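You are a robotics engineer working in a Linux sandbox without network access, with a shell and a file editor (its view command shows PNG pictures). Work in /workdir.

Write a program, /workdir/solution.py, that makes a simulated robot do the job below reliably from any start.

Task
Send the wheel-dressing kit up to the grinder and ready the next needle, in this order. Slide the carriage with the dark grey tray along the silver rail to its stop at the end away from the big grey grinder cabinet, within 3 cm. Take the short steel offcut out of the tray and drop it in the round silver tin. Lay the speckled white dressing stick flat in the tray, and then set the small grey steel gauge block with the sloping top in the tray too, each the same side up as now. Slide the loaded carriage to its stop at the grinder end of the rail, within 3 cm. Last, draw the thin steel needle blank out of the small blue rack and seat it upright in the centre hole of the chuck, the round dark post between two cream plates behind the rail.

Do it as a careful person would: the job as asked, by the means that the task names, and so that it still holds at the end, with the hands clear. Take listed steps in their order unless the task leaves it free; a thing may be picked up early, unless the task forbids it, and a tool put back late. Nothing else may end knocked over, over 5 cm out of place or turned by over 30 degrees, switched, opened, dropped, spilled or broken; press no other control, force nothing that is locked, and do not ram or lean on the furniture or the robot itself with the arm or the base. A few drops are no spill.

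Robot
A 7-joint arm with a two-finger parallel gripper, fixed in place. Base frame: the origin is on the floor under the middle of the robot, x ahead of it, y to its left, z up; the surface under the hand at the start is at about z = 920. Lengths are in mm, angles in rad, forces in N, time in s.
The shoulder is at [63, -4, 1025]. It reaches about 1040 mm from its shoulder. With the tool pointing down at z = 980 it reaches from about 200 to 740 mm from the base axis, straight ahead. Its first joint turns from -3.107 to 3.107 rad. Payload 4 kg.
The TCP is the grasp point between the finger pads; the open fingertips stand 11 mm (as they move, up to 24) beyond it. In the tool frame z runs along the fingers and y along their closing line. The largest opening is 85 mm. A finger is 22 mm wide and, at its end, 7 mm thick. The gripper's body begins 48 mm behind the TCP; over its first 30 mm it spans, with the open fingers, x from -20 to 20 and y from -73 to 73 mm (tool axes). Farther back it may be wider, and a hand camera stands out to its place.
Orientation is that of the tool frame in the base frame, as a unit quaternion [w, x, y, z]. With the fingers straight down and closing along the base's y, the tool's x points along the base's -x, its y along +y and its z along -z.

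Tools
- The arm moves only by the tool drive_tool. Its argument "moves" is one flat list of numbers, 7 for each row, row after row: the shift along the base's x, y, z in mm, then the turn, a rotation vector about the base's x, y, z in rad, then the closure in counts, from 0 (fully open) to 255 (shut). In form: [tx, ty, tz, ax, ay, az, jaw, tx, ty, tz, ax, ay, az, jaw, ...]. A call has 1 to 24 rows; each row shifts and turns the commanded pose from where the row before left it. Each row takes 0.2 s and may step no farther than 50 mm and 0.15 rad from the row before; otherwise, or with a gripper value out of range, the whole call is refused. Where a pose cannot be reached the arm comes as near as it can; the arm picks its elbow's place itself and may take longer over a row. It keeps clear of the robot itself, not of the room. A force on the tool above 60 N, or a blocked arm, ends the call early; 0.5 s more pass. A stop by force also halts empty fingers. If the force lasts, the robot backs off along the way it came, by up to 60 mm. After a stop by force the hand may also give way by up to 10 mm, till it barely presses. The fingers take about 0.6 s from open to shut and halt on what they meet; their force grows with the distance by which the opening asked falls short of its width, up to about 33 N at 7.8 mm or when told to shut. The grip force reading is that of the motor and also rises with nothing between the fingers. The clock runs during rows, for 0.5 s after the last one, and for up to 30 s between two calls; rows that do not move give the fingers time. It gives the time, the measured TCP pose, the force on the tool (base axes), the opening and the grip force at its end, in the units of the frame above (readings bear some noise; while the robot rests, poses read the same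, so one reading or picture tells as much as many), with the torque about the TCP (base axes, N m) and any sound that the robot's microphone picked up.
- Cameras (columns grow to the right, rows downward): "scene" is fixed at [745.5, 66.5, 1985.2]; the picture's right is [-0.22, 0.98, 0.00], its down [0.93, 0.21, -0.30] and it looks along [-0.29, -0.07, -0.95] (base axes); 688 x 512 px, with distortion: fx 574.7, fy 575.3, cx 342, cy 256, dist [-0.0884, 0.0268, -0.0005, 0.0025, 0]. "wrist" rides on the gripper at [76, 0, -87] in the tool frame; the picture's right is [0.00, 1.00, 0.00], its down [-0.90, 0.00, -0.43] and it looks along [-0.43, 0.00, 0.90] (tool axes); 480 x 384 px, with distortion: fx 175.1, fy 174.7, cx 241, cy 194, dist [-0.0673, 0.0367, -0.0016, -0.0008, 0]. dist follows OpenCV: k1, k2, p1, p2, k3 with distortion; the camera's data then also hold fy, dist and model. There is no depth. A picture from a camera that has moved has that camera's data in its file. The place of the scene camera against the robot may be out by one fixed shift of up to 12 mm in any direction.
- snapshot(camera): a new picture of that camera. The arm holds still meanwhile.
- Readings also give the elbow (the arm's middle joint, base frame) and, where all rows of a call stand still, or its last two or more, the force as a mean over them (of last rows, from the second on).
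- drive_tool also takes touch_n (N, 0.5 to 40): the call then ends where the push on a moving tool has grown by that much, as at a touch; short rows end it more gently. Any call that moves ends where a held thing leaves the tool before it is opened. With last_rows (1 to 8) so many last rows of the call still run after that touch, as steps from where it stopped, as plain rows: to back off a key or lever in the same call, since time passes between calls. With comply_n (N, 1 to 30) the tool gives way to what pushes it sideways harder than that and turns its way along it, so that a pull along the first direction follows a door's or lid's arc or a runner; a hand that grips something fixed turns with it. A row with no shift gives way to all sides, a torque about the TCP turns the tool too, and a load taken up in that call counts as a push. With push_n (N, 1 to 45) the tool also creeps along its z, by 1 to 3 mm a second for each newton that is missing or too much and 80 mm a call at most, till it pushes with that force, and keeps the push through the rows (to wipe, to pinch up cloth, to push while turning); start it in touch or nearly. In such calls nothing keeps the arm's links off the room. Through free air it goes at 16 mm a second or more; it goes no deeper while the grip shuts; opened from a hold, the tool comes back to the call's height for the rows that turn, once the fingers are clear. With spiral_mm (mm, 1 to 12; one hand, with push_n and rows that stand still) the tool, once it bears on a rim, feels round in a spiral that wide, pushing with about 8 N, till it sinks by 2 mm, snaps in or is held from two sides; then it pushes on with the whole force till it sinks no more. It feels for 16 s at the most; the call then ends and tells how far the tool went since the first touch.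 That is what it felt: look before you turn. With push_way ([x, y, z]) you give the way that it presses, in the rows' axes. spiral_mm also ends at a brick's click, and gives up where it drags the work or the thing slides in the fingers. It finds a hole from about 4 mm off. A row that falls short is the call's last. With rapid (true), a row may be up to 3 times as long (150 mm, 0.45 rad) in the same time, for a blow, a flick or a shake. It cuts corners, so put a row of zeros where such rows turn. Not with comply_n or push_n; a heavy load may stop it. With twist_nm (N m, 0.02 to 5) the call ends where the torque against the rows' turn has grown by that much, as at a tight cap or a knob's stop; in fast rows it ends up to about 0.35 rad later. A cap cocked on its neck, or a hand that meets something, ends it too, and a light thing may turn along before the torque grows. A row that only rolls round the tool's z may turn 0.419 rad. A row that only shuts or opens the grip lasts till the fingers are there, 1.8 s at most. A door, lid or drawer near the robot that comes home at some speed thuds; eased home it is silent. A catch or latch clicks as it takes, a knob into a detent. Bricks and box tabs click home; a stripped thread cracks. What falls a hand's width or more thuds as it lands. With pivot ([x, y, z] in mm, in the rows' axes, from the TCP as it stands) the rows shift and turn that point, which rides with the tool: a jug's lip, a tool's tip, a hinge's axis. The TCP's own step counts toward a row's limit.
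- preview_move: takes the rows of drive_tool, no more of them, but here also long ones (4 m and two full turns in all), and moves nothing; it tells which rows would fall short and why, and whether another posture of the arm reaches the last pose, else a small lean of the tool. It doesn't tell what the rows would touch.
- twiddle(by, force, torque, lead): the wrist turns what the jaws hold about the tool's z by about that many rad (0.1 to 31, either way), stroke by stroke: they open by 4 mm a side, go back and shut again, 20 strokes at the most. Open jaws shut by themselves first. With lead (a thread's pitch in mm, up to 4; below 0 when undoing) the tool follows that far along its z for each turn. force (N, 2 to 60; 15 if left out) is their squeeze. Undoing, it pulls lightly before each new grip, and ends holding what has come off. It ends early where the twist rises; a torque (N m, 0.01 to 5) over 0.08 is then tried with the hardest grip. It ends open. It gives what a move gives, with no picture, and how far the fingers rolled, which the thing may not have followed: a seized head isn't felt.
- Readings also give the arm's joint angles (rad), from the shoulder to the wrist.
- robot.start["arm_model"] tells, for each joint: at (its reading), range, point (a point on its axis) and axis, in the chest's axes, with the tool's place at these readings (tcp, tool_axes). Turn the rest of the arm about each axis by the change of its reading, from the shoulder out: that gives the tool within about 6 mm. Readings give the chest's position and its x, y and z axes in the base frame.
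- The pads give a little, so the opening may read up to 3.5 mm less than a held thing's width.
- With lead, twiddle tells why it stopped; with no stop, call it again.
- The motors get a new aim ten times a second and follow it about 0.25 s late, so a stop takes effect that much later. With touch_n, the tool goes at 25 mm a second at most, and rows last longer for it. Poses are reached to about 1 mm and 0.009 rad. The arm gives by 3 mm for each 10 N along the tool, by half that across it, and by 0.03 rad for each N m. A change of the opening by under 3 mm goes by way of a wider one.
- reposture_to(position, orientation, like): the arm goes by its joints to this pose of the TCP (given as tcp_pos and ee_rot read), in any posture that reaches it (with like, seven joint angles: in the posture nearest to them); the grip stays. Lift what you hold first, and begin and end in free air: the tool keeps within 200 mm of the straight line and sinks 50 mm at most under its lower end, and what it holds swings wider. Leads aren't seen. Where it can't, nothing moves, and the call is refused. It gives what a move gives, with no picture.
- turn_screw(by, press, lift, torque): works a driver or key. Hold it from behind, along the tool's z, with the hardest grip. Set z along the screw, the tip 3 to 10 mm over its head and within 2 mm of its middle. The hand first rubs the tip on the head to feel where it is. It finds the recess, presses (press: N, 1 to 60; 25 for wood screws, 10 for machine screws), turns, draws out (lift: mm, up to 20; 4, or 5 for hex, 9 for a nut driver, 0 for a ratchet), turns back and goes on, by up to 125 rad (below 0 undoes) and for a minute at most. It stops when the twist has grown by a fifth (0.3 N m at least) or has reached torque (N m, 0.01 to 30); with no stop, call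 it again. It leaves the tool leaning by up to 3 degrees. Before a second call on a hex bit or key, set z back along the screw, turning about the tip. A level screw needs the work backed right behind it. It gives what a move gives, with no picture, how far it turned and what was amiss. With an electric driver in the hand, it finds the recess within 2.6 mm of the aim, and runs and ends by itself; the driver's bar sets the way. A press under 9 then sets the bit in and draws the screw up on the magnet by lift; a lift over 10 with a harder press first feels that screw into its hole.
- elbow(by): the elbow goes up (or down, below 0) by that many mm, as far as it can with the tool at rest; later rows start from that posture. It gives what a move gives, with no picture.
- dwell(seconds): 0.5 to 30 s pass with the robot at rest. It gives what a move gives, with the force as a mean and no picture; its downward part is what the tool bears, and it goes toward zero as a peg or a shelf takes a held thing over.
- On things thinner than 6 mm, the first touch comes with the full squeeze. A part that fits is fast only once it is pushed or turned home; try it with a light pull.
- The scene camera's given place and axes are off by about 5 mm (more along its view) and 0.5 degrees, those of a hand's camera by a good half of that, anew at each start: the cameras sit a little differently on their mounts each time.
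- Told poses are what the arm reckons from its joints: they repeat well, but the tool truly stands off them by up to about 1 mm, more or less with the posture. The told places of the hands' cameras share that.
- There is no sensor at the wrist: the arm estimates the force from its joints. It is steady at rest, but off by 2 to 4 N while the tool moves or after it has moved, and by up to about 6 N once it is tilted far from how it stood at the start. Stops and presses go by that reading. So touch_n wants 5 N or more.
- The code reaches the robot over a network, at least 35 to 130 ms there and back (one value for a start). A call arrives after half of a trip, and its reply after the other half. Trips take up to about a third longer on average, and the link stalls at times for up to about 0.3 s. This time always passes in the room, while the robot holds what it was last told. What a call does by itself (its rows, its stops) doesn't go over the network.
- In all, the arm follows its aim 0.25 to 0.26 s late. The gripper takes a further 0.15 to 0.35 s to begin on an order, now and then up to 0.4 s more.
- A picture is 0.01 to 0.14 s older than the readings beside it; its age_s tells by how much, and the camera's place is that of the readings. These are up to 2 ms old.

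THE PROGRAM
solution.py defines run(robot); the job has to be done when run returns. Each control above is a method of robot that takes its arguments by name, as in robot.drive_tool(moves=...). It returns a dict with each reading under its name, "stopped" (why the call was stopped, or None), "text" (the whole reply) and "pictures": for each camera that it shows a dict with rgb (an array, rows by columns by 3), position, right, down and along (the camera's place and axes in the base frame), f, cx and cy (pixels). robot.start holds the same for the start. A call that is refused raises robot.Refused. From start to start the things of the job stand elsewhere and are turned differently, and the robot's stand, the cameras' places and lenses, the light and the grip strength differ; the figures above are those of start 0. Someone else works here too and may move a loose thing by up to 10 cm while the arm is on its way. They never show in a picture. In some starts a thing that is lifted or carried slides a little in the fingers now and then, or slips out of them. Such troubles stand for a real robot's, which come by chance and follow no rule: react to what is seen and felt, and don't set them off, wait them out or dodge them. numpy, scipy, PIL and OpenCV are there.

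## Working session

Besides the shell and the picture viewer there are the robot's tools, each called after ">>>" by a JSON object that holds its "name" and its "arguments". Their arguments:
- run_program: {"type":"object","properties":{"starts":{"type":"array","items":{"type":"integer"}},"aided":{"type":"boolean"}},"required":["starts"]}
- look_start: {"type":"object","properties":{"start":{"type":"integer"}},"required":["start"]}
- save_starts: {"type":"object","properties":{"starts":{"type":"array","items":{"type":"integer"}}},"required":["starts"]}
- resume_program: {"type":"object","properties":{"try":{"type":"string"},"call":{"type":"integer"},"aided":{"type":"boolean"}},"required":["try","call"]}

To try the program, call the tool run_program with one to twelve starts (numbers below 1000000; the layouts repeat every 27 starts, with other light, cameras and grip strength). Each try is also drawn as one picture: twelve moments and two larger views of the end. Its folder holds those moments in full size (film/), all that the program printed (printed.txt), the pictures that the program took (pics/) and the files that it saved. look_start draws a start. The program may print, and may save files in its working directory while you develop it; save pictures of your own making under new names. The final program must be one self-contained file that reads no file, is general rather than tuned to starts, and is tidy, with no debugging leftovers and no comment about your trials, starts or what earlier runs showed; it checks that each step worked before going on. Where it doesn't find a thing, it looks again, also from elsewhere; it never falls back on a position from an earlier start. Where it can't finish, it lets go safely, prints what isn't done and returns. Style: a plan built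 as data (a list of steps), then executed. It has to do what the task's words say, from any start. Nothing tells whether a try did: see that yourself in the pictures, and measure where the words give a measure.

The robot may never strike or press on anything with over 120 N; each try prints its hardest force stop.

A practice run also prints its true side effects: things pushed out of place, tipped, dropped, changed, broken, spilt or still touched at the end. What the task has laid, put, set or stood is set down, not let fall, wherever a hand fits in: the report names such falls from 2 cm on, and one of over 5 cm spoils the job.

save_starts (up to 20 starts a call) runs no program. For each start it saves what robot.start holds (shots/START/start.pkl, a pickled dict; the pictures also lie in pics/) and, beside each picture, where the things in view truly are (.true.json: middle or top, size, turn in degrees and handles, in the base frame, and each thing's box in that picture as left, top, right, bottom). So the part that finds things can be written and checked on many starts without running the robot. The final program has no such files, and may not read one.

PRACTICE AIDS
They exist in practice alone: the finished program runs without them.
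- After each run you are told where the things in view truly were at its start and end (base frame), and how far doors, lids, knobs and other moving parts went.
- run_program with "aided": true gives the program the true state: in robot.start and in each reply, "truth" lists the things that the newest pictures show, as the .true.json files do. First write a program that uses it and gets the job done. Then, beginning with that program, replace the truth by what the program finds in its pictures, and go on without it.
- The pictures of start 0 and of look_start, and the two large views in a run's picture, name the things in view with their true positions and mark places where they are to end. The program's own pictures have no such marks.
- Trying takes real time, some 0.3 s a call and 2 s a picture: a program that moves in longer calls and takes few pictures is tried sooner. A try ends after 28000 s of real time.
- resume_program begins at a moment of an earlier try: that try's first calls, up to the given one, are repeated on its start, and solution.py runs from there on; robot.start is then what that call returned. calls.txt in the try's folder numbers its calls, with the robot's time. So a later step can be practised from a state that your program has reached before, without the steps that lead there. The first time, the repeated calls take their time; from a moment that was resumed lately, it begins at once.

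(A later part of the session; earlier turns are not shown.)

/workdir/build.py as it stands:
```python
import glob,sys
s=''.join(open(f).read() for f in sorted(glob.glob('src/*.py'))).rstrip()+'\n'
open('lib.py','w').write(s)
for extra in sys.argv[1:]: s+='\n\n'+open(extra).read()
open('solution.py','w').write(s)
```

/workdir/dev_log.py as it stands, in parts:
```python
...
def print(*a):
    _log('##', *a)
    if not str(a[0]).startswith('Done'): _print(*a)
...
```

View /workdir/v/m.png

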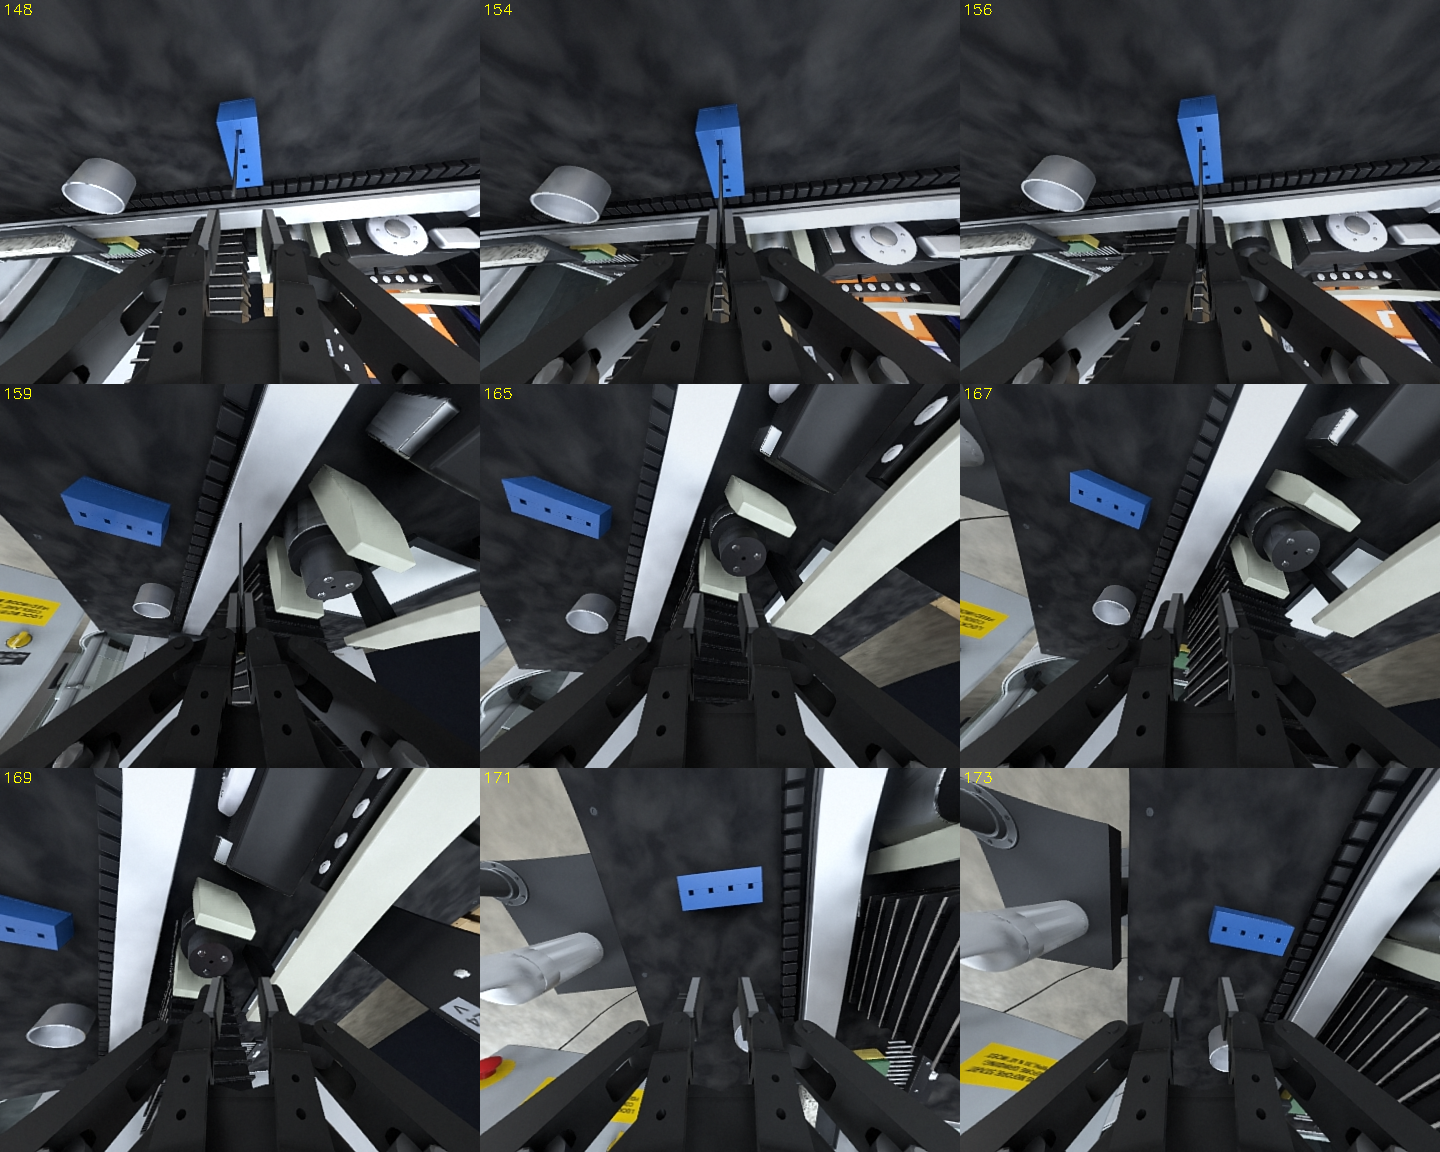

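```bash
cd /workdir && cat > dev_short.py <<'EOF'
ATTEMPTS = 3
EOF
python3 build.py dev_log.py dev_short.py; cat slips.py; cat ctx.sh
```

```text
import glob,re,sys
# list every carry: the calls from closing to opening or slipping
for f in sorted(glob.glob('runs/0[01]*_start*/log.txt')):
    if not any(f.startswith('runs/'+a) for a in sys.argv[1:]): continue
    out=[];cur=None;last=None
    for l in open(f):
        m=re.match(r'(\d+) (\w+) (\d+) \[(.*?)\] (\d+) .*?t ([\d.]+) p \[(.*?)\] F \[.*?\] w ([\d.]+)(.*)',l)
        if not m: continue
        import numpy as np
        n,rows,jaw,t,p,w=int(m[1]),int(m[3]),int(m[5]),float(m[6]),np.array(eval(m[7])),float(m[8])
        if m[2]=='elbow': jaw=255 if cur else 0
        if cur is None and jaw==255 and w>1: cur=dict(w=w,t=t,p=p,d=0,n=n)
        elif cur:
            d0=cur['d']; cur['d']+=np.linalg.norm(p-last[1])
            if jaw!=255: out.append('%.0f(%.0fs %.0fmm)'%(cur['w'],t-cur['t'],cur['d'])); cur=None
            elif w<cur['w']*0.5: out.append('%.0f SLIP[%d: %.1f-%.1fs %.0f-%.0fmm]'%(cur['w'],n,last[0]-cur['t'],t-cur['t'],d0,cur['d'])); cur=None
        last=(t,p)
    if any('SLIP' in o for o in out): print(f.split('/')[1],' '.join(out))
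    else: print(f.split('/')[1],len(out))
#!/bin/bash
# ctx.sh run pattern before after max
grep -m ${5:-9} -B$3 -A$4 "$2" runs/$1/log.txt | sed -E "s/ +/ /g; s/q3 -?[0-9.]+ e \[[^]]*\]//; s/: the force on the tool.*//; s/'touch_n': //; s/array//g; s/np.float(64|32)//g; s/'name': 'needle blank', //; s/'size': \[[^]]*\], //; s/ t [0-9.]+ p//" | cut -c1-190
```

>>> {"name": "run_program", "arguments": {"starts": [2042], "aided": true}}

```text
start 2042: the program ran to its end; ended at 311 s after 142 calls; force stops 0; side effects: none; picture: runs/046_start2042/film.png
truly, at the start (base frame, mm): shuttle carriage middle [583.0, -100.0, 978.0], slid to 250.0 (shut 0.0, open 600.0); steel offcut middle [580.0, -120.0, 986.0], turned 0.0 degrees; scrap tin middle [478.0, -133.0, 945.0], turned 24.0 degrees; white dressing stick middle [446.0, 448.0, 932.0], turned -77.0 degrees; shuttle tray top [581.0, -100.0, 984.0], turned -90.0 degrees; angle gauge block middle [459.0, 591.0, 932.0], turned 3.0 degrees; needle blank middle [406.0, 98.0, 986.0], turned -90.0 degrees; index chuck bore top [685.0, 167.0, 1000.0], turned -90.0 degrees; blue needle rack middle [440.0, 100.0, 942.0], turned 0.0 degrees; needle pallet middle [710.0, -21.0, 1176.0], turned -91.0 degrees; needle pallet middle [711.0, -22.0, 1196.0], turned -90.0 degrees; needle pallet middle [711.0, -23.0, 1155.0], turned -90.0 degrees; needle pallet middle [710.0, -22.0, 1135.0], turned -90.0 degrees; needle pallet middle [711.0, -21.0, 1114.0], turned -91.0 degrees; needle pallet middle [710.0, -23.0, 1094.0], turned -90.0 degrees; needle pallet middle [711.0, -22.0, 1073.0], turned -90.0 degrees
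truly, at the end (base frame, mm): shuttle carriage middle [583.0, -350.0, 978.0], slid to -0.0 (shut 0.0, open 600.0); steel offcut middle [480.0, -131.0, 927.0], turned -91.0 degrees; scrap tin middle [478.0, -133.0, 945.0], turned 24.0 degrees; white dressing stick middle [559.0, -325.0, 996.0], turned -90.0 degrees; shuttle tray top [581.0, -350.0, 984.0], turned -90.0 degrees; angle gauge block middle [571.0, -433.0, 996.0], turned -90.0 degrees; needle blank middle [685.0, 167.0, 1059.0], turned -92.0 degrees; index chuck bore top [685.0, 167.0, 1000.0], turned -90.0 degrees; blue needle rack middle [440.0, 101.0, 942.0], turned -1.0 degrees; index chuck middle [685.0, 167.0, 1006.0], turned to 0.0 degrees (shut 0.0, open 240.0); needle pallet middle [710.0, -21.0, 1176.0], turned -91.0 degrees; needle pallet middle [710.0, -22.0, 1135.0], turned -90.0 degrees; needle pallet middle [711.0, -23.0, 1155.0], turned -90.0 degrees; needle pallet middle [711.0, -22.0, 1196.0], turned -90.0 degrees; needle pallet middle [711.0, -21.0, 1114.0], turned -91.0 degrees; white index wheel middle [654.0, 368.0, 975.0], turned to 0.0 degrees (shut 0.0, open 240.0)
truly, parts that move: shuttle carriage slides from 0 (shut) to 600 (open) mm: 250 at the start, -0 to 600 on the way, -0 at the end; speed switch turns from 0 (shut) to 90 (open) degrees: 0 at the start, 0 to 0 on the way, 0 at the end; start button slides from 0 (shut) to 4 (open) mm: -0 at the start, -0 to -0 on the way, -0 at the end; index chuck turns from 0 (shut) to 240 (open) degrees: 0 at the start, 0 to 0 on the way, 0 at the end; white index wheel turns from 0 (shut) to 240 (open) degrees: 0 at the start, 0 to 0 on the way, 0 at the end; mode switch turns from 0 (shut) to 90 (open) degrees: 0 at the start,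 0 to 0 on the way, 0 at the end
```

```bash
cd /workdir && cat > solution.py <<'EOF'
def run(robot):
    s = robot.start
    print(s["tcp_pos"], s["ee_rot"], s["width"])
    for cam in ("wrist", "scene"):
        out = robot.snapshot(camera=cam)
        print([t for t in out["truth"] if t["name"] == "needle blank"])
EOF
grep -n "close_on_needle" -A32 runs/046_start2042/log.txt | sed -E "s/ +/ /g; s/q3 -?[0-9.]+ e \[[^]]*\]//" | cut -c1-170
```

```text
173: close_on_needle None tip [33.96 -0.49 68.62] 
174-121 drive 8 [ 2.7 -0.4 60.9] 255 t 277.1 p [407.2, 101.7, 1062.7] F [1.3, 1.1, -0.5] w 3.2  
175-122 snap wrist (' blank', [408.0, 101.0, 1046.0], -91.0, 3)
176-123 drive 7 [121.1 65.1 17.8] 255 t 279.6 p [528.5, 166.0, 1080.9] F [0.3, -1.3, -0.6] w 3.2  
177-124 drive 3 [40.1 22.5 -0.4] 255 t 280.8 p [568.5, 188.8, 1079.8] F [0.0, -0.2, -0.5] w 3.2  
178-125 snap wrist (' blank', [570.0, 186.0, 1064.0], -150.0, 0)
179- find_tip [ 568.71 186.58 1002.72] 
180- sight_tip None tip [34.95 -0.91 68.08] 
181-126 drive 9 [ 83.7 -14.4 55.7] 255 t 283.4 p [652.7, 174.1, 1135.8] F [0.5, 1.0, -0.2] w 3.2  
182-127 drive 3 [27.5 -4.5 -0.3] 255 t 284.7 p [679.5, 170.2, 1136.0] F [0.4, 0.6, 0.7] w 3.2  
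183-128 snap wrist (' blank', [682.0, 169.0, 1120.0], -92.0, 1)
184- find_bore [ 683.53 166.36 1039. ] 
185-129 drive 4 [ 1.4 -2.7 -12.5] 255 t 286.2 p [681.2, 167.0, 1123.1] F [0.8, 0.9, -1.4] w 3.2  
186-130 drive 1 [-0.2 0.3 0.4] 255 t 287.1 p [681.1, 167.2, 1123.5] F [0.6, 1.2, -1.3] w 3.2  
187- aim_needle None tip [34.95 -0.91 68.08] 
188-131 drive 20 [ 0. 0. -20.] 255 {'touch_n': 6} t 291.7 p [681.3, 167.3, 1103.9] F [2.1, 1.3, -0.3] w 3.2  
189-132 drive 18 [ 0. 0. -36.] 255 {'touch_n': 7} t 296.2 p [681.0, 167.2, 1075.3] F [1.6, 0.9, 0.4] w 3.2  stopped in row 18: the force on the tool changed by as much 
190-133 drive 6 [ 0. 0. -6.] 255 {'touch_n': 7} t 298.3 p [680.8, 167.2, 1075.3] F [2.0, 0.9, 0.3] w 3.2  stopped in row 6: the force on the tool changed by as much a
191-134 drive 3 [0. 0. 0.] 180 t 299.9 p [680.8, 167.2, 1075.3] F [1.6, 0.8, -0.7] w 25.0  
192-135 drive 6 [-33.8 -9.1 75. ] 180 t 301.7 p [647.1, 158.4, 1149.1] F [2.3, -0.8, -0.2] w 25.0  
193-136 drive 9 [-10.2 18.1 10.9] 180 t 304.2 p [636.7, 176.5, 1161.1] F [1.3, 0.6, -0.2] w 25.0  
194-137 snap wrist
195-138 drive 3 [-65.1 -41.6 -1.1] 180 t 305.7 p [571.4, 134.8, 1161.0] F [0.9, -0.6, -0.4] w 25.0  
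196-139 snap wrist
197-140 drive 5 [100.5 85.5 -1. ] 180 t 307.7 p [672.1, 220.2, 1159.8] F [1.3, -0.7, 0.6] w 25.0  
198-141 snap wrist
199- find_upright 0.715377030549226 
200-## Done: seat the needle in the chuck
201-142 drive 9 [-288.3 -51.8 0.2] 180 t 310.6 p [383.6, 168.8, 1159.2] F [1.3, -1.3, 0.7] w 25.0  
202-## Done: take the hand away
203-cpu 56.815705013999995 wall 541.9450228214264 rail (array([683.79, 168.18, 0. ]), -0.0008005128534533563) -520.5 [-0.26 2.36 6.44 0. -0. 0. ]
```

>>> {"name": "resume_program", "arguments": {"try": "045_start2042", "call": 131, "aided": true}}

```text
start 2042: the program ran to its end; ended at 321 s after 2 calls; force stops 0; side effects: blank is still touched; picture: runs/047_start2042/film.png
truly, at the start (base frame, mm): shuttle carriage middle [583.0, -100.0, 978.0], slid to 250.0 (shut 0.0, open 600.0); steel offcut middle [580.0, -120.0, 986.0], turned 0.0 degrees; scrap tin middle [478.0, -133.0, 945.0], turned 24.0 degrees; white dressing stick middle [446.0, 448.0, 932.0], turned -77.0 degrees; shuttle tray top [581.0, -100.0, 984.0], turned -90.0 degrees; angle gauge block middle [459.0, 591.0, 932.0], turned 3.0 degrees; needle blank middle [406.0, 98.0, 986.0], turned -90.0 degrees; index chuck bore top [685.0, 167.0, 1000.0], turned -90.0 degrees; blue needle rack middle [440.0, 100.0, 942.0], turned 0.0 degrees; needle pallet middle [710.0, -21.0, 1176.0], turned -91.0 degrees; needle pallet middle [711.0, -22.0, 1196.0], turned -90.0 degrees; needle pallet middle [711.0, -23.0, 1155.0], turned -90.0 degrees; needle pallet middle [710.0, -22.0, 1135.0], turned -90.0 degrees; needle pallet middle [711.0, -21.0, 1114.0], turned -91.0 degrees; needle pallet middle [710.0, -23.0, 1094.0], turned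 -90.0 degrees; needle pallet middle [711.0, -22.0, 1073.0], turned -90.0 degrees
truly, at the end (base frame, mm): shuttle carriage middle [583.0, -350.0, 978.0], slid to -0.0 (shut 0.0, open 600.0); steel offcut middle [483.0, -132.0, 927.0], turned -92.0 degrees; scrap tin middle [478.0, -133.0, 945.0], turned 24.0 degrees; white dressing stick middle [559.0, -326.0, 996.0], turned -90.0 degrees; shuttle tray top [581.0, -350.0, 984.0], turned -90.0 degrees; angle gauge block middle [570.0, -433.0, 996.0], turned -91.0 degrees; needle blank middle [570.0, 181.0, 1060.0], turned -149.0 degrees; index chuck bore top [685.0, 167.0, 1000.0], turned -90.0 degrees; index chuck middle [685.0, 167.0, 1006.0], turned to 0.0 degrees (shut 0.0, open 240.0); blue needle rack middle [442.0, 100.0, 942.0], turned -1.0 degrees; white index wheel middle [654.0, 368.0, 975.0], turned to 0.0 degrees (shut 0.0, open 240.0); needle pallet middle [711.0, -21.0, 1114.0], turned -91.0 degrees; needle pallet middle [710.0, -23.0, 1094.0], turned -90.0 degrees; needle pallet middle [710.0, -22.0, 1135.0], turned -90.0 degrees; needle pallet middle [711.0, -22.0, 1073.0], turned -90.0 degrees; needle pallet middle [710.0, -21.0, 1053.0], turned -91.0 degrees
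truly, parts that move: shuttle carriage slides from 0 (shut) to 600 (open) mm: 250 at the start, -0 to 600 on the way, -0 at the end; speed switch turns from 0 (shut) to 90 (open) degrees: 0 at the start, 0 to 0 on the way, 0 at the end; start button slides from 0 (shut) to 4 (open) mm: -0 at the start, -0 to -0 on the way, -0 at the end; index chuck turns from 0 (shut) to 240 (open) degrees: 0 at the start, 0 to 0 on the way, 0 at the end; white index wheel turns from 0 (shut) to 240 (open) degrees: 0 at the start, 0 to 0 on the way, 0 at the end; mode switch turns from 0 (shut) to 90 (open) degrees: 0 at the start, 0 to 0 on the way, 0 at the end
[570.0, 181.7, 1103.4] [0.2, 0.544, 0.804, -0.136] 3.2
[{'name': 'needle blank', 'centre': [570.0, 181.0, 1060.0], 'size': [3.0, 3.0, 120.0], 'yaw': -149.0, 'tilt': 2, 'foot_top_z': [999.0, 1120.0]}]
[{'name': 'needle blank', 'centre': [570.0, 181.0, 1060.0], 'size': [3.0, 3.0, 120.0], 'yaw': -149.0, 'tilt': 2, 'foot_top_z': [1000.0, 1120.0]}]
```

>>> {"name": "resume_program", "arguments": {"try": "045_start2042", "call": 136, "aided": true}}

```text
start 2042: the program ran to its end; ended at 329 s after 2 calls; force stops 0; side effects: none; picture: runs/048_start2042/film.png
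truly, at the start (base frame, mm): shuttle carriage middle [583.0, -100.0, 978.0], slid to 250.0 (shut 0.0, open 600.0); steel offcut middle [580.0, -120.0, 986.0], turned 0.0 degrees; scrap tin middle [478.0, -133.0, 945.0], turned 24.0 degrees; white dressing stick middle [446.0, 448.0, 932.0], turned -77.0 degrees; shuttle tray top [581.0, -100.0, 984.0], turned -90.0 degrees; angle gauge block middle [459.0, 591.0, 932.0], turned 3.0 degrees; needle blank middle [406.0, 98.0, 986.0], turned -90.0 degrees; index chuck bore top [685.0, 167.0, 1000.0], turned -90.0 degrees; blue needle rack middle [440.0, 100.0, 942.0], turned 0.0 degrees; needle pallet middle [710.0, -21.0, 1176.0], turned -91.0 degrees; needle pallet middle [711.0, -22.0, 1196.0], turned -90.0 degrees; needle pallet middle [711.0, -23.0, 1155.0], turned -90.0 degrees; needle pallet middle [710.0, -22.0, 1135.0], turned -90.0 degrees; needle pallet middle [711.0, -21.0, 1114.0], turned -91.0 degrees; needle pallet middle [710.0, -23.0, 1094.0], turned -90.0 degrees; needle pallet middle [711.0, -22.0, 1073.0], turned -90.0 degrees
truly, at the end (base frame, mm): shuttle carriage middle [583.0, -350.0, 978.0], slid to -0.0 (shut 0.0, open 600.0); steel offcut middle [483.0, -132.0, 927.0], turned -92.0 degrees; scrap tin middle [478.0, -133.0, 945.0], turned 24.0 degrees; white dressing stick middle [559.0, -326.0, 996.0], turned -90.0 degrees; shuttle tray top [581.0, -350.0, 984.0], turned -90.0 degrees; angle gauge block middle [570.0, -433.0, 996.0], turned -91.0 degrees; needle blank middle [586.0, 151.0, 964.0], turned -94.0 degrees; index chuck bore top [685.0, 167.0, 1000.0], turned -90.0 degrees; index chuck middle [685.0, 167.0, 1006.0], turned to 0.0 degrees (shut 0.0, open 240.0); needle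 pallet middle [710.0, -21.0, 1176.0], turned -91.0 degrees; needle pallet middle [711.0, -23.0, 1155.0], turned -90.0 degrees; needle pallet middle [710.0, -22.0, 1135.0], turned -90.0 degrees; needle pallet middle [711.0, -22.0, 1196.0], turned -90.0 degrees; needle pallet middle [711.0, -21.0, 1114.0], turned -91.0 degrees; needle pallet middle [710.0, -23.0, 1094.0], turned -90.0 degrees; needle pallet middle [711.0, -22.0, 1073.0], turned -90.0 degrees
truly, parts that move: shuttle carriage slides from 0 (shut) to 600 (open) mm: 250 at the start, -0 to 250 on the way, -0 at the end; index chuck turns from 0 (shut) to 240 (open) degrees: 0 at the start, 0 to 0 on the way, 0 at the end; white index wheel turns from 0 (shut) to 240 (open) degrees: 0 at the start, 0 to 0 on the way, 0 at the end
[637.6, 176.7, 1159.3] [0.112, 0.541, 0.833, -0.025] 25.0
[{'name': 'needle blank', 'centre': [586.0, 151.0, 964.0], 'size': [3.0, 3.0, 120.0], 'yaw': -94.0, 'tilt': 90, 'foot_top_z': [961.0, 966.0]}]
[{'name': 'needle blank', 'centre': [586.0, 151.0, 964.0], 'size': [3.0, 3.0, 120.0], 'yaw': -94.0, 'tilt': 90, 'foot_top_z': [961.0, 966.0]}]
```

```bash
cd /workdir && ls runs/048_start2042/pics; python3 - <<'EOF'
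import cv2,glob,numpy as np
a=[f for f in sorted(glob.glob('runs/048_start2042/pics/*wrist.png'))][-1]
fs=[a]+['runs/045_start2042/pics/%d_wrist.png'%n for n in (165,167,169)]
ims=[cv2.resize((255*(cv2.imread(f)[40:290,100:330]/255.)**0.6).astype(np.uint8),None,fx=2.6,fy=2.6,interpolation=cv2.INTER_CUBIC) for f in fs]
cv2.imwrite('v/m.png',np.vstack([np.hstack(ims[:2]),np.hstack(ims[2:])]))
EOF
```

```text
167_wrist.json
167_wrist.png
168_wrist.json
168_wrist.png
169_scene.json
169_scene.png
```

View /workdir/v/m.png

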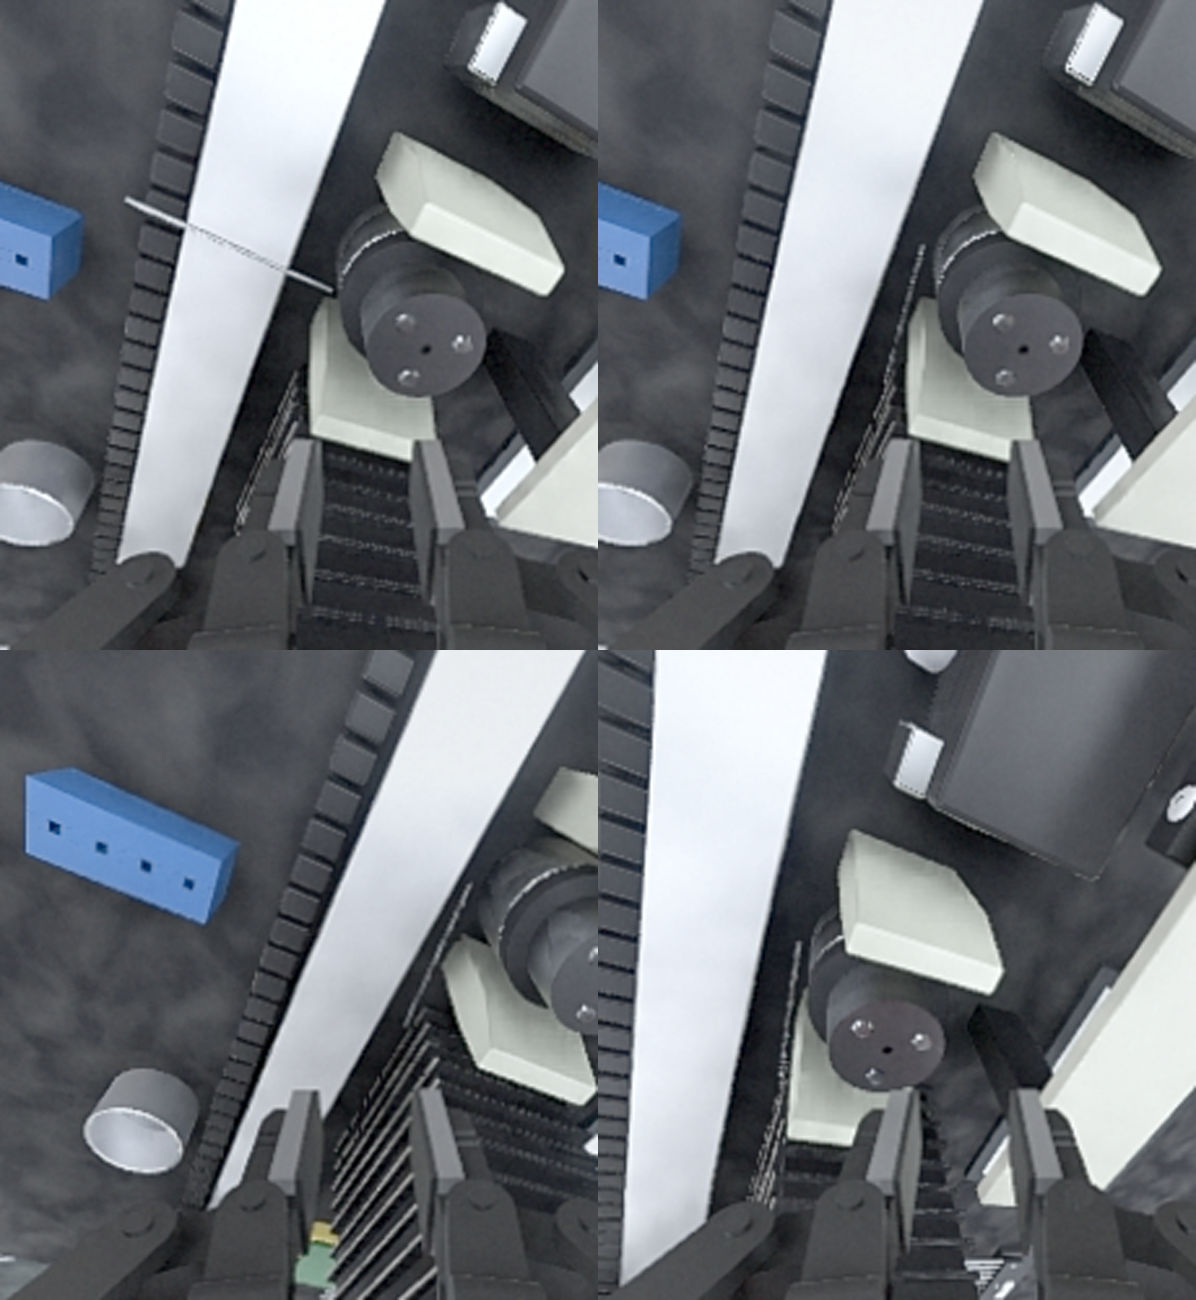

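```bash
cd /workdir && python3 build.py && cmp solution.py runs/045_start2042/solution.py && echo same
```

```text
same
```

>>> {"name": "run_program", "arguments": {"starts": [2047,2048,2049,2050,2051,2052,2053,2054,2055,2056,2057,2058]}}

```text
start 2047: the program ran to its end; ended at 307 s after 143 calls; force stops 0; side effects: none; picture: runs/049_start2047/film.png
truly, at the start (base frame, mm): shuttle carriage middle [583.0, -100.0, 978.0], slid to 250.0 (shut 0.0, open 600.0); steel offcut middle [580.0, -120.0, 986.0], turned 0.0 degrees; scrap tin middle [420.0, -308.0, 945.0], turned -153.0 degrees; white dressing stick middle [400.0, 75.0, 932.0], turned 177.0 degrees; shuttle tray top [581.0, -100.0, 984.0], turned -90.0 degrees; angle gauge block middle [325.0, 139.0, 932.0], turned -32.0 degrees; needle blank middle [366.0, 18.0, 986.0], turned -90.0 degrees; index chuck bore top [685.0, 167.0, 1000.0], turned -90.0 degrees; blue needle rack middle [400.0, 20.0, 942.0], turned 0.0 degrees; index chuck middle [685.0, 167.0, 1006.0], turned to 0.0 degrees (shut 0.0, open 240.0); white index wheel middle [654.0, 368.0, 975.0], turned to 0.0 degrees (shut 0.0, open 240.0); needle pallet middle [710.0, -21.0, 1176.0], turned -90.0 degrees; needle pallet middle [711.0, -22.0, 1196.0], turned -90.0 degrees; needle pallet middle [711.0, -23.0, 1155.0], turned -89.0 degrees; needle pallet middle [710.0, -22.0, 1135.0], turned -90.0 degrees; needle pallet middle [711.0, -21.0, 1114.0], turned -91.0 degrees
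truly, at the end (base frame, mm): shuttle carriage middle [583.0, -350.0, 978.0], slid to -0.0 (shut 0.0, open 600.0); steel offcut middle [423.0, -308.0, 927.0], turned -91.0 degrees; scrap tin middle [420.0, -308.0, 945.0], turned -153.0 degrees; white dressing stick middle [559.0, -328.0, 996.0], turned -90.0 degrees; shuttle tray top [581.0, -350.0, 984.0], turned -90.0 degrees; angle gauge block middle [588.0, -431.0, 996.0], turned -90.0 degrees; needle blank middle [684.0, 167.0, 1059.0], turned -78.0 degrees; index chuck bore top [685.0, 167.0, 1000.0], turned -90.0 degrees; blue needle rack middle [401.0, 20.0, 942.0], turned 0.0 degrees; index chuck middle [685.0, 167.0, 1006.0], turned to 0.0 degrees (shut 0.0, open 240.0); needle pallet middle [710.0, -21.0, 1176.0], turned -90.0 degrees; needle pallet middle [710.0, -22.0, 1135.0], turned -90.0 degrees; needle pallet middle [711.0, -23.0, 1155.0], turned -89.0 degrees; needle pallet middle [711.0, -22.0, 1196.0], turned -90.0 degrees; needle pallet middle [711.0, -21.0, 1114.0], turned -91.0 degrees; needle pallet middle [710.0, -23.0, 1094.0], turned -90.0 degrees
truly, parts that move: shuttle carriage slides from 0 (shut) to 600 (open) mm: 250 at the start, -0 to 600 on the way, -0 at the end; index chuck turns from 0 (shut) to 240 (open) degrees: 0 at the start, 0 to 0 on the way, 0 at the end; white index wheel turns from 0 (shut) to 240 (open) degrees: 0 at the start, 0 to 0 on the way, 0 at the end; speed switch turns from 0 (shut) to 90 (open) degrees: 0 at the start, 0 to 0 on the way, 0 at the end; mode switch turns from 0 (shut) to 90 (open) degrees: 0 at the start, 0 to 0 on the way, 0 at the end; start button slides from 0 (shut) to 4 (open) mm: -0 at the start, -0 to -0 on the way, -0 at the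 end; coolant switch turns from 0 (shut) to 90 (open) degrees: 0 at the start, 0 to 0 on the way, 0 at the end; stop button slides from 0 (shut) to 4 (open) mm: -0 at the start, -0 to -0 on the way, -0 at the end
Done: look over the bench
Done: slide the carriage to its stop away from the grinder
Done: drop the offcut in the tin
Done: lay the dressing stick in the tray
Done: set the gauge block in the tray
Done: slide the carriage to its stop at the grinder
Done: seat the needle in the chuck
Done: take the hand away

start 2048: the program ran to its end; ended at 403 s after 181 calls; force stops 0; side effects: none; picture: runs/049_start2048/film.png
truly, at the start (base frame, mm): shuttle carriage middle [633.0, -100.0, 978.0], slid to 250.0 (shut 0.0, open 600.0); steel offcut middle [630.0, -120.0, 986.0], turned 0.0 degrees; scrap tin middle [538.0, 16.0, 945.0], turned -83.0 degrees; white dressing stick middle [404.0, 300.0, 932.0], turned 65.0 degrees; shuttle tray top [631.0, -100.0, 984.0], turned -90.0 degrees; angle gauge block middle [392.0, 428.0, 932.0], turned 95.0 degrees; needle blank middle [416.0, 136.0, 986.0], turned -90.0 degrees; index chuck bore top [735.0, 167.0, 1000.0], turned -90.0 degrees; blue needle rack middle [450.0, 138.0, 942.0], turned 0.0 degrees; needle pallet middle [760.0, -21.0, 1176.0], turned -91.0 degrees; needle pallet middle [761.0, -22.0, 1196.0], turned -90.0 degrees; needle pallet middle [761.0, -23.0, 1155.0], turned -90.0 degrees; needle pallet middle [760.0, -22.0, 1135.0], turned -90.0 degrees; needle pallet middle [761.0, -21.0, 1114.0], turned -91.0 degrees; needle pallet middle [760.0, -23.0, 1094.0], turned -90.0 degrees; needle pallet middle [761.0, -22.0, 1073.0], turned -90.0 degrees
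truly, at the end (base frame, mm): shuttle carriage middle [633.0, -350.0, 978.0], slid to -0.0 (shut 0.0, open 600.0); steel offcut middle [541.0, 17.0, 927.0], turned -91.0 degrees; scrap tin middle [538.0, 16.0, 945.0], turned -83.0 degrees; white dressing stick middle [611.0, -327.0, 996.0], turned 90.0 degrees; shuttle tray top [631.0, -350.0, 984.0], turned -90.0 degrees; angle gauge block middle [640.0, -428.0, 996.0], turned 90.0 degrees; needle blank middle [733.0, 167.0, 1059.0], turned -97.0 degrees; index chuck bore top [735.0, 167.0, 1000.0], turned -90.0 degrees; blue needle rack middle [451.0, 138.0, 942.0], turned 0.0 degrees; index chuck middle [735.0, 167.0, 1006.0], turned to 0.0 degrees (shut 0.0, open 240.0); needle pallet middle [760.0, -21.0, 1176.0], turned -91.0 degrees; needle pallet middle [760.0, -22.0, 1135.0], turned -90.0 degrees; needle pallet middle [761.0, -23.0, 1155.0], turned -90.0 degrees; needle pallet middle [761.0, -22.0, 1196.0], turned -90.0 degrees; needle pallet middle [761.0, -21.0, 1114.0], turned -91.0 degrees; needle pallet middle [760.0, -23.0, 1094.0], turned -90.0 degrees
truly, parts that move: shuttle carriage slides from 0 (shut) to 600 (open) mm: 250 at the start, -0 to 600 on the way, -0 at the end; index chuck turns from 0 (shut) to 240 (open) degrees: 0 at the start, 0 to 0 on the way, 0 at the end; white index wheel turns from 0 (shut) to 240 (open) degrees: 0 at the start, 0 to 0 on the way, 0 at the end; speed switch turns from 0 (shut) to 90 (open) degrees: 0 at the start, 0 to 0 on the way, 0 at the end; mode switch turns from 0 (shut) to 90 (open) degrees: 0 at the start, 0 to 0 on the way, 0 at the end; start button slides from 0 (shut) to 4 (open) mm: -0 at the start, -0 to -0 on the way, -0 at the end
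Done: look over the bench
Done: slide the carriage to its stop away from the grinder
Done: drop the offcut in the tin
Done: lay the dressing stick in the tray
set the gauge block in the tray: the gauge block slipped out of the fingers
set the gauge block in the tray: the gauge block slipped out of the fingers
set the gauge block in the tray: the gauge block slipped out of the fingers
Done: set the gauge block in the tray
Done: slide the carriage to its stop at the grinder
Done: seat the needle in the chuck
Done: take the hand away

start 2049: the program ran to its end; ended at 314 s after 142 calls; force stops 0; side effects: none; picture: runs/049_start2049/film.png
truly, at the start (base frame, mm): shuttle carriage middle [583.0, -150.0, 978.0], slid to 250.0 (shut 0.0, open 600.0); steel offcut middle [580.0, -170.0, 986.0], turned 0.0 degrees; scrap tin middle [452.0, -229.0, 945.0], turned -150.0 degrees; white dressing stick middle [353.0, 103.0, 932.0], turned 38.0 degrees; shuttle tray top [581.0, -150.0, 984.0], turned -90.0 degrees; angle gauge block middle [440.0, 411.0, 932.0], turned -108.0 degrees; needle blank middle [366.0, 8.0, 986.0], turned -90.0 degrees; index chuck bore top [685.0, 117.0, 1000.0], turned -90.0 degrees; stop button middle [88.0, -400.0, 1220.0], slid to -0.0 (shut 0.0, open 4.0); mode switch middle [165.0, -423.0, 1000.0], turned to 0.0 degrees (shut 0.0, open 90.0); reset button middle [13.0, -371.0, 1220.0], slid to -0.0 (shut 0.0, open 4.0); blue needle rack middle [400.0, 10.0, 942.0], turned 0.0 degrees; needle pallet middle [710.0, -71.0, 1176.0], turned -90.0 degrees; needle pallet middle [711.0, -72.0, 1196.0], turned -90.0 degrees; needle pallet middle [711.0, -73.0, 1155.0], turned -89.0 degrees; needle pallet middle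 [710.0, -72.0, 1135.0], turned -90.0 degrees
truly, at the end (base frame, mm): shuttle carriage middle [583.0, -400.0, 978.0], slid to -0.0 (shut 0.0, open 600.0); steel offcut middle [454.0, -228.0, 927.0], turned -90.0 degrees; scrap tin middle [452.0, -229.0, 945.0], turned -150.0 degrees; white dressing stick middle [562.0, -379.0, 996.0], turned 90.0 degrees; shuttle tray top [581.0, -400.0, 984.0], turned -90.0 degrees; angle gauge block middle [593.0, -478.0, 996.0], turned -90.0 degrees; needle blank middle [683.0, 118.0, 1059.0], turned -83.0 degrees; index chuck bore top [685.0, 117.0, 1000.0], turned -90.0 degrees; blue needle rack middle [401.0, 11.0, 942.0], turned -1.0 degrees; index chuck middle [685.0, 117.0, 1006.0], turned to 0.0 degrees (shut 0.0, open 240.0); needle pallet middle [710.0, -71.0, 1176.0], turned -90.0 degrees; needle pallet middle [710.0, -72.0, 1135.0], turned -90.0 degrees; needle pallet middle [711.0, -73.0, 1155.0], turned -89.0 degrees; needle pallet middle [711.0, -72.0, 1196.0], turned -90.0 degrees; needle pallet middle [711.0, -71.0, 1114.0], turned -91.0 degrees; needle pallet middle [710.0, -73.0, 1094.0], turned -90.0 degrees
truly, parts that move: shuttle carriage slides from 0 (shut) to 600 (open) mm: 250 at the start, -0 to 600 on the way, -0 at the end; stop button slides from 0 (shut) to 4 (open) mm: -0 at the start, -0 to -0 on the way, -0 at the end; mode switch turns from 0 (shut) to 90 (open) degrees: 0 at the start, 0 to 0 on the way, 0 at the end; reset button slides from 0 (shut) to 4 (open) mm: -0 at the start, -0 to -0 on the way, -0 at the end; index chuck turns from 0 (shut) to 240 (open) degrees: 0 at the start, 0 to 0 on the way, 0 at the end; white index wheel turns from 0 (shut) to 240 (open) degrees: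 0 at the start, 0 to 0 on the way, 0 at the end; speed switch turns from 0 (shut) to 90 (open) degrees: 0 at the start, 0 to 0 on the way, 0 at the end; start button slides from 0 (shut) to 4 (open) mm: -0 at the start, -0 to -0 on the way, -0 at the end
Done: look over the bench
Done: slide the carriage to its stop away from the grinder
Done: drop the offcut in the tin
Done: lay the dressing stick in the tray
Done: set the gauge block in the tray
Done: slide the carriage to its stop at the grinder
Done: seat the needle in the chuck
Done: take the hand away

start 2050: the program ran to its end; ended at 313 s after 137 calls; force stops 0; side effects: none; picture: runs/049_start2050/film.png
truly, at the start (base frame, mm): shuttle carriage middle [633.0, -100.0, 978.0], slid to 250.0 (shut 0.0, open 600.0); steel offcut middle [630.0, -120.0, 986.0], turned 0.0 degrees; scrap tin middle [530.0, -178.0, 945.0], turned -176.0 degrees; white dressing stick middle [487.0, 285.0, 932.0], turned -26.0 degrees; shuttle tray top [631.0, -100.0, 984.0], turned -90.0 degrees; angle gauge block middle [376.0, 236.0, 932.0], turned 156.0 degrees; needle blank middle [416.0, 162.0, 986.0], turned -90.0 degrees; index chuck bore top [735.0, 167.0, 1000.0], turned -90.0 degrees; blue needle rack middle [450.0, 164.0, 942.0], turned 0.0 degrees
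truly, at the end (base frame, mm): shuttle carriage middle [633.0, -350.0, 978.0], slid to -0.0 (shut 0.0, open 600.0); steel offcut middle [499.0, -125.0, 927.0], turned -90.0 degrees; scrap tin middle [497.0, -126.0, 945.0], turned -174.0 degrees; white dressing stick middle [610.0, -327.0, 996.0], turned -90.0 degrees; shuttle tray top [631.0, -350.0, 984.0], turned -90.0 degrees; angle gauge block middle [642.0, -428.0, 996.0], turned 90.0 degrees; needle blank middle [735.0, 167.0, 1059.0], turned -100.0 degrees; index chuck bore top [735.0, 167.0, 1000.0], turned -90.0 degrees; blue needle rack middle [450.0, 164.0, 942.0], turned 0.0 degrees; index chuck middle [735.0, 167.0, 1006.0], turned to 0.0 degrees (shut 0.0, open 240.0); needle pallet middle [760.0, -21.0, 1176.0], turned -91.0 degrees; needle pallet middle [760.0, -22.0, 1135.0], turned -90.0 degrees; needle pallet middle [761.0, -23.0, 1155.0], turned -90.0 degrees; needle pallet middle [761.0, -22.0, 1196.0], turned -90.0 degrees; needle pallet middle [761.0, -21.0, 1114.0], turned -91.0 degrees; needle pallet middle [760.0, -23.0, 1094.0], turned -90.0 degrees
truly, parts that move: shuttle carriage slides from 0 (shut) to 600 (open) mm: 250 at the start, -0 to 600 on the way, -0 at the end; white index wheel turns from 0 (shut) to 240 (open) degrees: 0 at the start, 0 to 0 on the way, 0 at the end; index chuck turns from 0 (shut) to 240 (open) degrees: 0 at the start, 0 to 0 on the way, 0 at the end; speed switch turns from 0 (shut) to 90 (open) degrees: 0 at the start, 0 to 0 on the way, 0 at the end; mode switch turns from 0 (shut) to 90 (open) degrees: 0 at the start, 0 to 0 on the way, 0 at the end; start button slides from 0 (shut) to 4 (open) mm: -0 at the start, -0 to -0 on the way, -0 at the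 end
Done: look over the bench
Done: slide the carriage to its stop away from the grinder
Done: drop the offcut in the tin
Done: lay the dressing stick in the tray
Done: set the gauge block in the tray
Done: slide the carriage to its stop at the grinder
Done: seat the needle in the chuck
Done: take the hand away

start 2051: the program ran to its end; ended at 313 s after 143 calls; force stops 0; side effects: none; picture: runs/049_start2051/film.png
truly, at the start (base frame, mm): shuttle carriage middle [633.0, -100.0, 978.0], slid to 250.0 (shut 0.0, open 600.0); steel offcut middle [630.0, -120.0, 986.0], turned 0.0 degrees; scrap tin middle [410.0, -234.0, 945.0], turned 116.0 degrees; white dressing stick middle [540.0, 386.0, 932.0], turned 70.0 degrees; shuttle tray top [631.0, -100.0, 984.0], turned -90.0 degrees; angle gauge block middle [432.0, 252.0, 932.0], turned 3.0 degrees; needle blank middle [416.0, 56.0, 986.0], turned -90.0 degrees; index chuck bore top [735.0, 167.0, 1000.0], turned -90.0 degrees; blue needle rack middle [450.0, 58.0, 942.0], turned 0.0 degrees; index chuck middle [735.0, 167.0, 1006.0], turned to 0.0 degrees (shut 0.0, open 240.0)
truly, at the end (base frame, mm): shuttle carriage middle [633.0, -350.0, 978.0], slid to -0.0 (shut 0.0, open 600.0); steel offcut middle [412.0, -232.0, 926.0], turned -91.0 degrees; scrap tin middle [410.0, -234.0, 945.0], turned 116.0 degrees; white dressing stick middle [611.0, -328.0, 996.0], turned 91.0 degrees; shuttle tray top [631.0, -350.0, 984.0], turned -90.0 degrees; angle gauge block middle [642.0, -428.0, 996.0], turned -90.0 degrees; needle blank middle [733.0, 167.0, 1059.0], turned -84.0 degrees; index chuck bore top [735.0, 167.0, 1000.0], turned -90.0 degrees; blue needle rack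 middle [451.0, 60.0, 942.0], turned -2.0 degrees; index chuck middle [735.0, 167.0, 1006.0], turned to 0.0 degrees (shut 0.0, open 240.0); needle pallet middle [760.0, -21.0, 1176.0], turned -91.0 degrees; needle pallet middle [760.0, -22.0, 1135.0], turned -90.0 degrees; needle pallet middle [761.0, -23.0, 1155.0], turned -90.0 degrees; needle pallet middle [761.0, -22.0, 1196.0], turned -90.0 degrees; needle pallet middle [761.0, -21.0, 1114.0], turned -91.0 degrees; white index wheel middle [704.0, 368.0, 975.0], turned to 0.0 degrees (shut 0.0, open 240.0)
truly, parts that move: shuttle carriage slides from 0 (shut) to 600 (open) mm: 250 at the start, -0 to 600 on the way, -0 at the end; index chuck turns from 0 (shut) to 240 (open) degrees: 0 at the start, 0 to 0 on the way, 0 at the end; white index wheel turns from 0 (shut) to 240 (open) degrees: 0 at the start, 0 to 0 on the way, 0 at the end; speed switch turns from 0 (shut) to 90 (open) degrees: 0 at the start, 0 to 0 on the way, 0 at the end; start button slides from 0 (shut) to 4 (open) mm: -0 at the start, -0 to -0 on the way, -0 at the end; mode switch turns from 0 (shut) to 90 (open) degrees: 0 at the start, 0 to 0 on the way, 0 at the end; coolant switch turns from 0 (shut) to 90 (open) degrees: 0 at the start, 0 to 0 on the way, 0 at the end; lamp switch turns from 0 (shut) to 90 (open) degrees: 90 at the start, 90 to 90 on the way, 90 at the end
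Done: look over the bench
Done: slide the carriage to its stop away from the grinder
Done: drop the offcut in the tin
Done: lay the dressing stick in the tray
Done: set the gauge block in the tray
Done: slide the carriage to its stop at the grinder
Done: seat the needle in the chuck
Done: take the hand away

start 2052: the program ran to its end; ended at 392 s after 171 calls; force stops 0; side effects: none; picture: runs/049_start2052/film.png
truly, at the start (base frame, mm): shuttle carriage middle [633.0, -150.0, 978.0], slid to 250.0 (shut 0.0, open 600.0); steel offcut middle [630.0, -170.0, 986.0], turned 0.0 degrees; scrap tin middle [359.0, -264.0, 945.0], turned -109.0 degrees; white dressing stick middle [429.0, 349.0, 932.0], turned -175.0 degrees; shuttle tray top [631.0, -150.0, 984.0], turned -90.0 degrees; angle gauge block middle [420.0, 100.0, 932.0], turned -128.0 degrees; needle blank middle [416.0, 6.0, 986.0], turned -90.0 degrees; index chuck bore top [735.0, 117.0, 1000.0], turned -90.0 degrees; start button middle [213.0, -428.0, 1220.0], slid to -0.0 (shut 0.0, open 4.0); speed switch middle [215.0, -423.0, 1100.0], turned to 0.0 degrees (shut 0.0, open 90.0); stop button middle [138.0, -400.0, 1220.0], slid to -0.0 (shut 0.0, open 4.0); blue needle rack middle [450.0, 8.0, 942.0], turned 0.0 degrees; coolant switch middle [116.0, -386.0, 1100.0], turned to 0.0 degrees (shut 0.0, open 90.0); reset button middle [63.0, -371.0, 1220.0], slid to -0.0 (shut 0.0, open 4.0); mode switch middle [215.0, -423.0, 1000.0], turned to 0.0 degrees (shut 0.0, open 90.0); lamp switch middle [13.0, -347.0, 1100.0], turned to 90.0 degrees (shut 0.0, open 90.0)
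truly, at the end (base frame, mm): shuttle carriage middle [633.0, -400.0, 978.0], slid to -0.0 (shut 0.0, open 600.0); steel offcut middle [362.0, -263.0, 927.0], turned -89.0 degrees; scrap tin middle [359.0, -264.0, 945.0], turned -109.0 degrees; white dressing stick middle [611.0, -376.0, 996.0], turned 90.0 degrees; shuttle tray top [631.0, -400.0, 984.0], turned -90.0 degrees; angle gauge block middle [642.0, -477.0, 996.0], turned 90.0 degrees; needle blank middle [734.0, 118.0, 1059.0], turned -81.0 degrees; index chuck bore top [735.0, 117.0, 1000.0], turned -90.0 degrees; blue needle rack middle [450.0, 8.0, 942.0], turned 0.0 degrees; index chuck middle [735.0, 117.0, 1006.0], turned to 0.0 degrees (shut 0.0, open 240.0); needle pallet middle [760.0, -71.0, 1176.0], turned -91.0 degrees; needle pallet middle [760.0, -72.0, 1135.0], turned -90.0 degrees; needle pallet middle [761.0, -73.0, 1155.0], turned -90.0 degrees; needle pallet middle [761.0, -72.0, 1196.0], turned -90.0 degrees; needle pallet middle [761.0, -71.0, 1114.0], turned -91.0 degrees; needle pallet middle [760.0, -73.0, 1094.0], turned -90.0 degrees
truly, parts that move: shuttle carriage slides from 0 (shut) to 600 (open) mm: 250 at the start, -0 to 600 on the way, -0 at the end; start button slides from 0 (shut) to 4 (open) mm: -0 at the start, -0 to -0 on the way, -0 at the end; speed switch turns from 0 (shut) to 90 (open) degrees: 0 at the start, 0 to 0 on the way, 0 at the end; stop button slides from 0 (shut) to 4 (open) mm: -0 at the start, -0 to -0 on the way, -0 at the end; coolant switch turns from 0 (shut) to 90 (open) degrees: 0 at the start, 0 to 0 on the way, 0 at the end; reset button slides from 0 (shut) to 4 (open) mm: -0 at the start, -0 to -0 on the way, -0 at the end; mode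 switch turns from 0 (shut) to 90 (open) degrees: 0 at the start, 0 to 0 on the way, 0 at the end; lamp switch turns from 0 (shut) to 90 (open) degrees: 90 at the start, 90 to 90 on the way, 90 at the end
Done: look over the bench
Done: slide the carriage to its stop away from the grinder
Done: drop the offcut in the tin
lay the dressing stick in the tray: the dressing stick slipped out of the fingers
Done: lay the dressing stick in the tray
set the gauge block in the tray: the gauge block slipped out of the fingers
Done: set the gauge block in the tray
Done: slide the carriage to its stop at the grinder
Done: seat the needle in the chuck
Done: take the hand away

start 2053: the program ran to its end; ended at 317 s after 153 calls; force stops 0; side effects: none; picture: runs/049_start2053/film.png
truly, at the start (base frame, mm): shuttle carriage middle [533.0, -150.0, 978.0], slid to 250.0 (shut 0.0, open 600.0); steel offcut middle [530.0, -170.0, 986.0], turned 0.0 degrees; scrap tin middle [324.0, -78.0, 945.0], turned 114.0 degrees; white dressing stick middle [293.0, 183.0, 932.0], turned 98.0 degrees; shuttle tray top [531.0, -150.0, 984.0], turned -90.0 degrees; angle gauge block middle [457.0, 426.0, 932.0], turned 3.0 degrees; needle blank middle [349.0, 48.0, 986.0], turned -90.0 degrees; index chuck bore top [635.0, 117.0, 1000.0], turned -90.0 degrees; blue needle rack middle [383.0, 50.0, 942.0], turned 0.0 degrees; needle pallet middle [660.0, -71.0, 1176.0], turned -91.0 degrees; needle pallet middle [661.0, -72.0, 1196.0], turned -90.0 degrees; needle pallet middle [661.0, -73.0, 1155.0], turned -90.0 degrees; needle pallet middle [660.0, -72.0, 1135.0], turned -90.0 degrees; needle pallet middle [661.0, -71.0, 1114.0], turned -91.0 degrees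; needle pallet middle [660.0, -73.0, 1094.0], turned -90.0 degrees; needle pallet middle [661.0, -72.0, 1073.0], turned -90.0 degrees
truly, at the end (base frame, mm): shuttle carriage middle [533.0, -400.0, 978.0], slid to -0.0 (shut 0.0, open 600.0); steel offcut middle [328.0, -77.0, 927.0], turned -90.0 degrees; scrap tin middle [324.0, -78.0, 945.0], turned 114.0 degrees; white dressing stick middle [511.0, -378.0, 996.0], turned 90.0 degrees; shuttle tray top [531.0, -400.0, 984.0], turned -90.0 degrees; angle gauge block middle [554.0, -466.0, 996.0], turned 0.0 degrees; needle blank middle [636.0, 115.0, 1059.0], turned -84.0 degrees; index chuck bore top [635.0, 117.0, 1000.0], turned -90.0 degrees; blue needle rack middle [383.0, 52.0, 942.0], turned -2.0 degrees; index chuck middle [635.0, 117.0, 1006.0], turned to 0.0 degrees (shut 0.0, open 240.0); needle pallet middle [660.0, -71.0, 1176.0], turned -91.0 degrees; needle pallet middle [660.0, -72.0, 1135.0], turned -90.0 degrees; needle pallet middle [661.0, -73.0, 1155.0], turned -90.0 degrees; needle pallet middle [661.0, -72.0, 1196.0], turned -90.0 degrees; needle pallet middle [661.0, -71.0, 1114.0], turned -91.0 degrees; white index wheel middle [604.0, 318.0, 975.0], turned to 0.0 degrees (shut 0.0, open 240.0)
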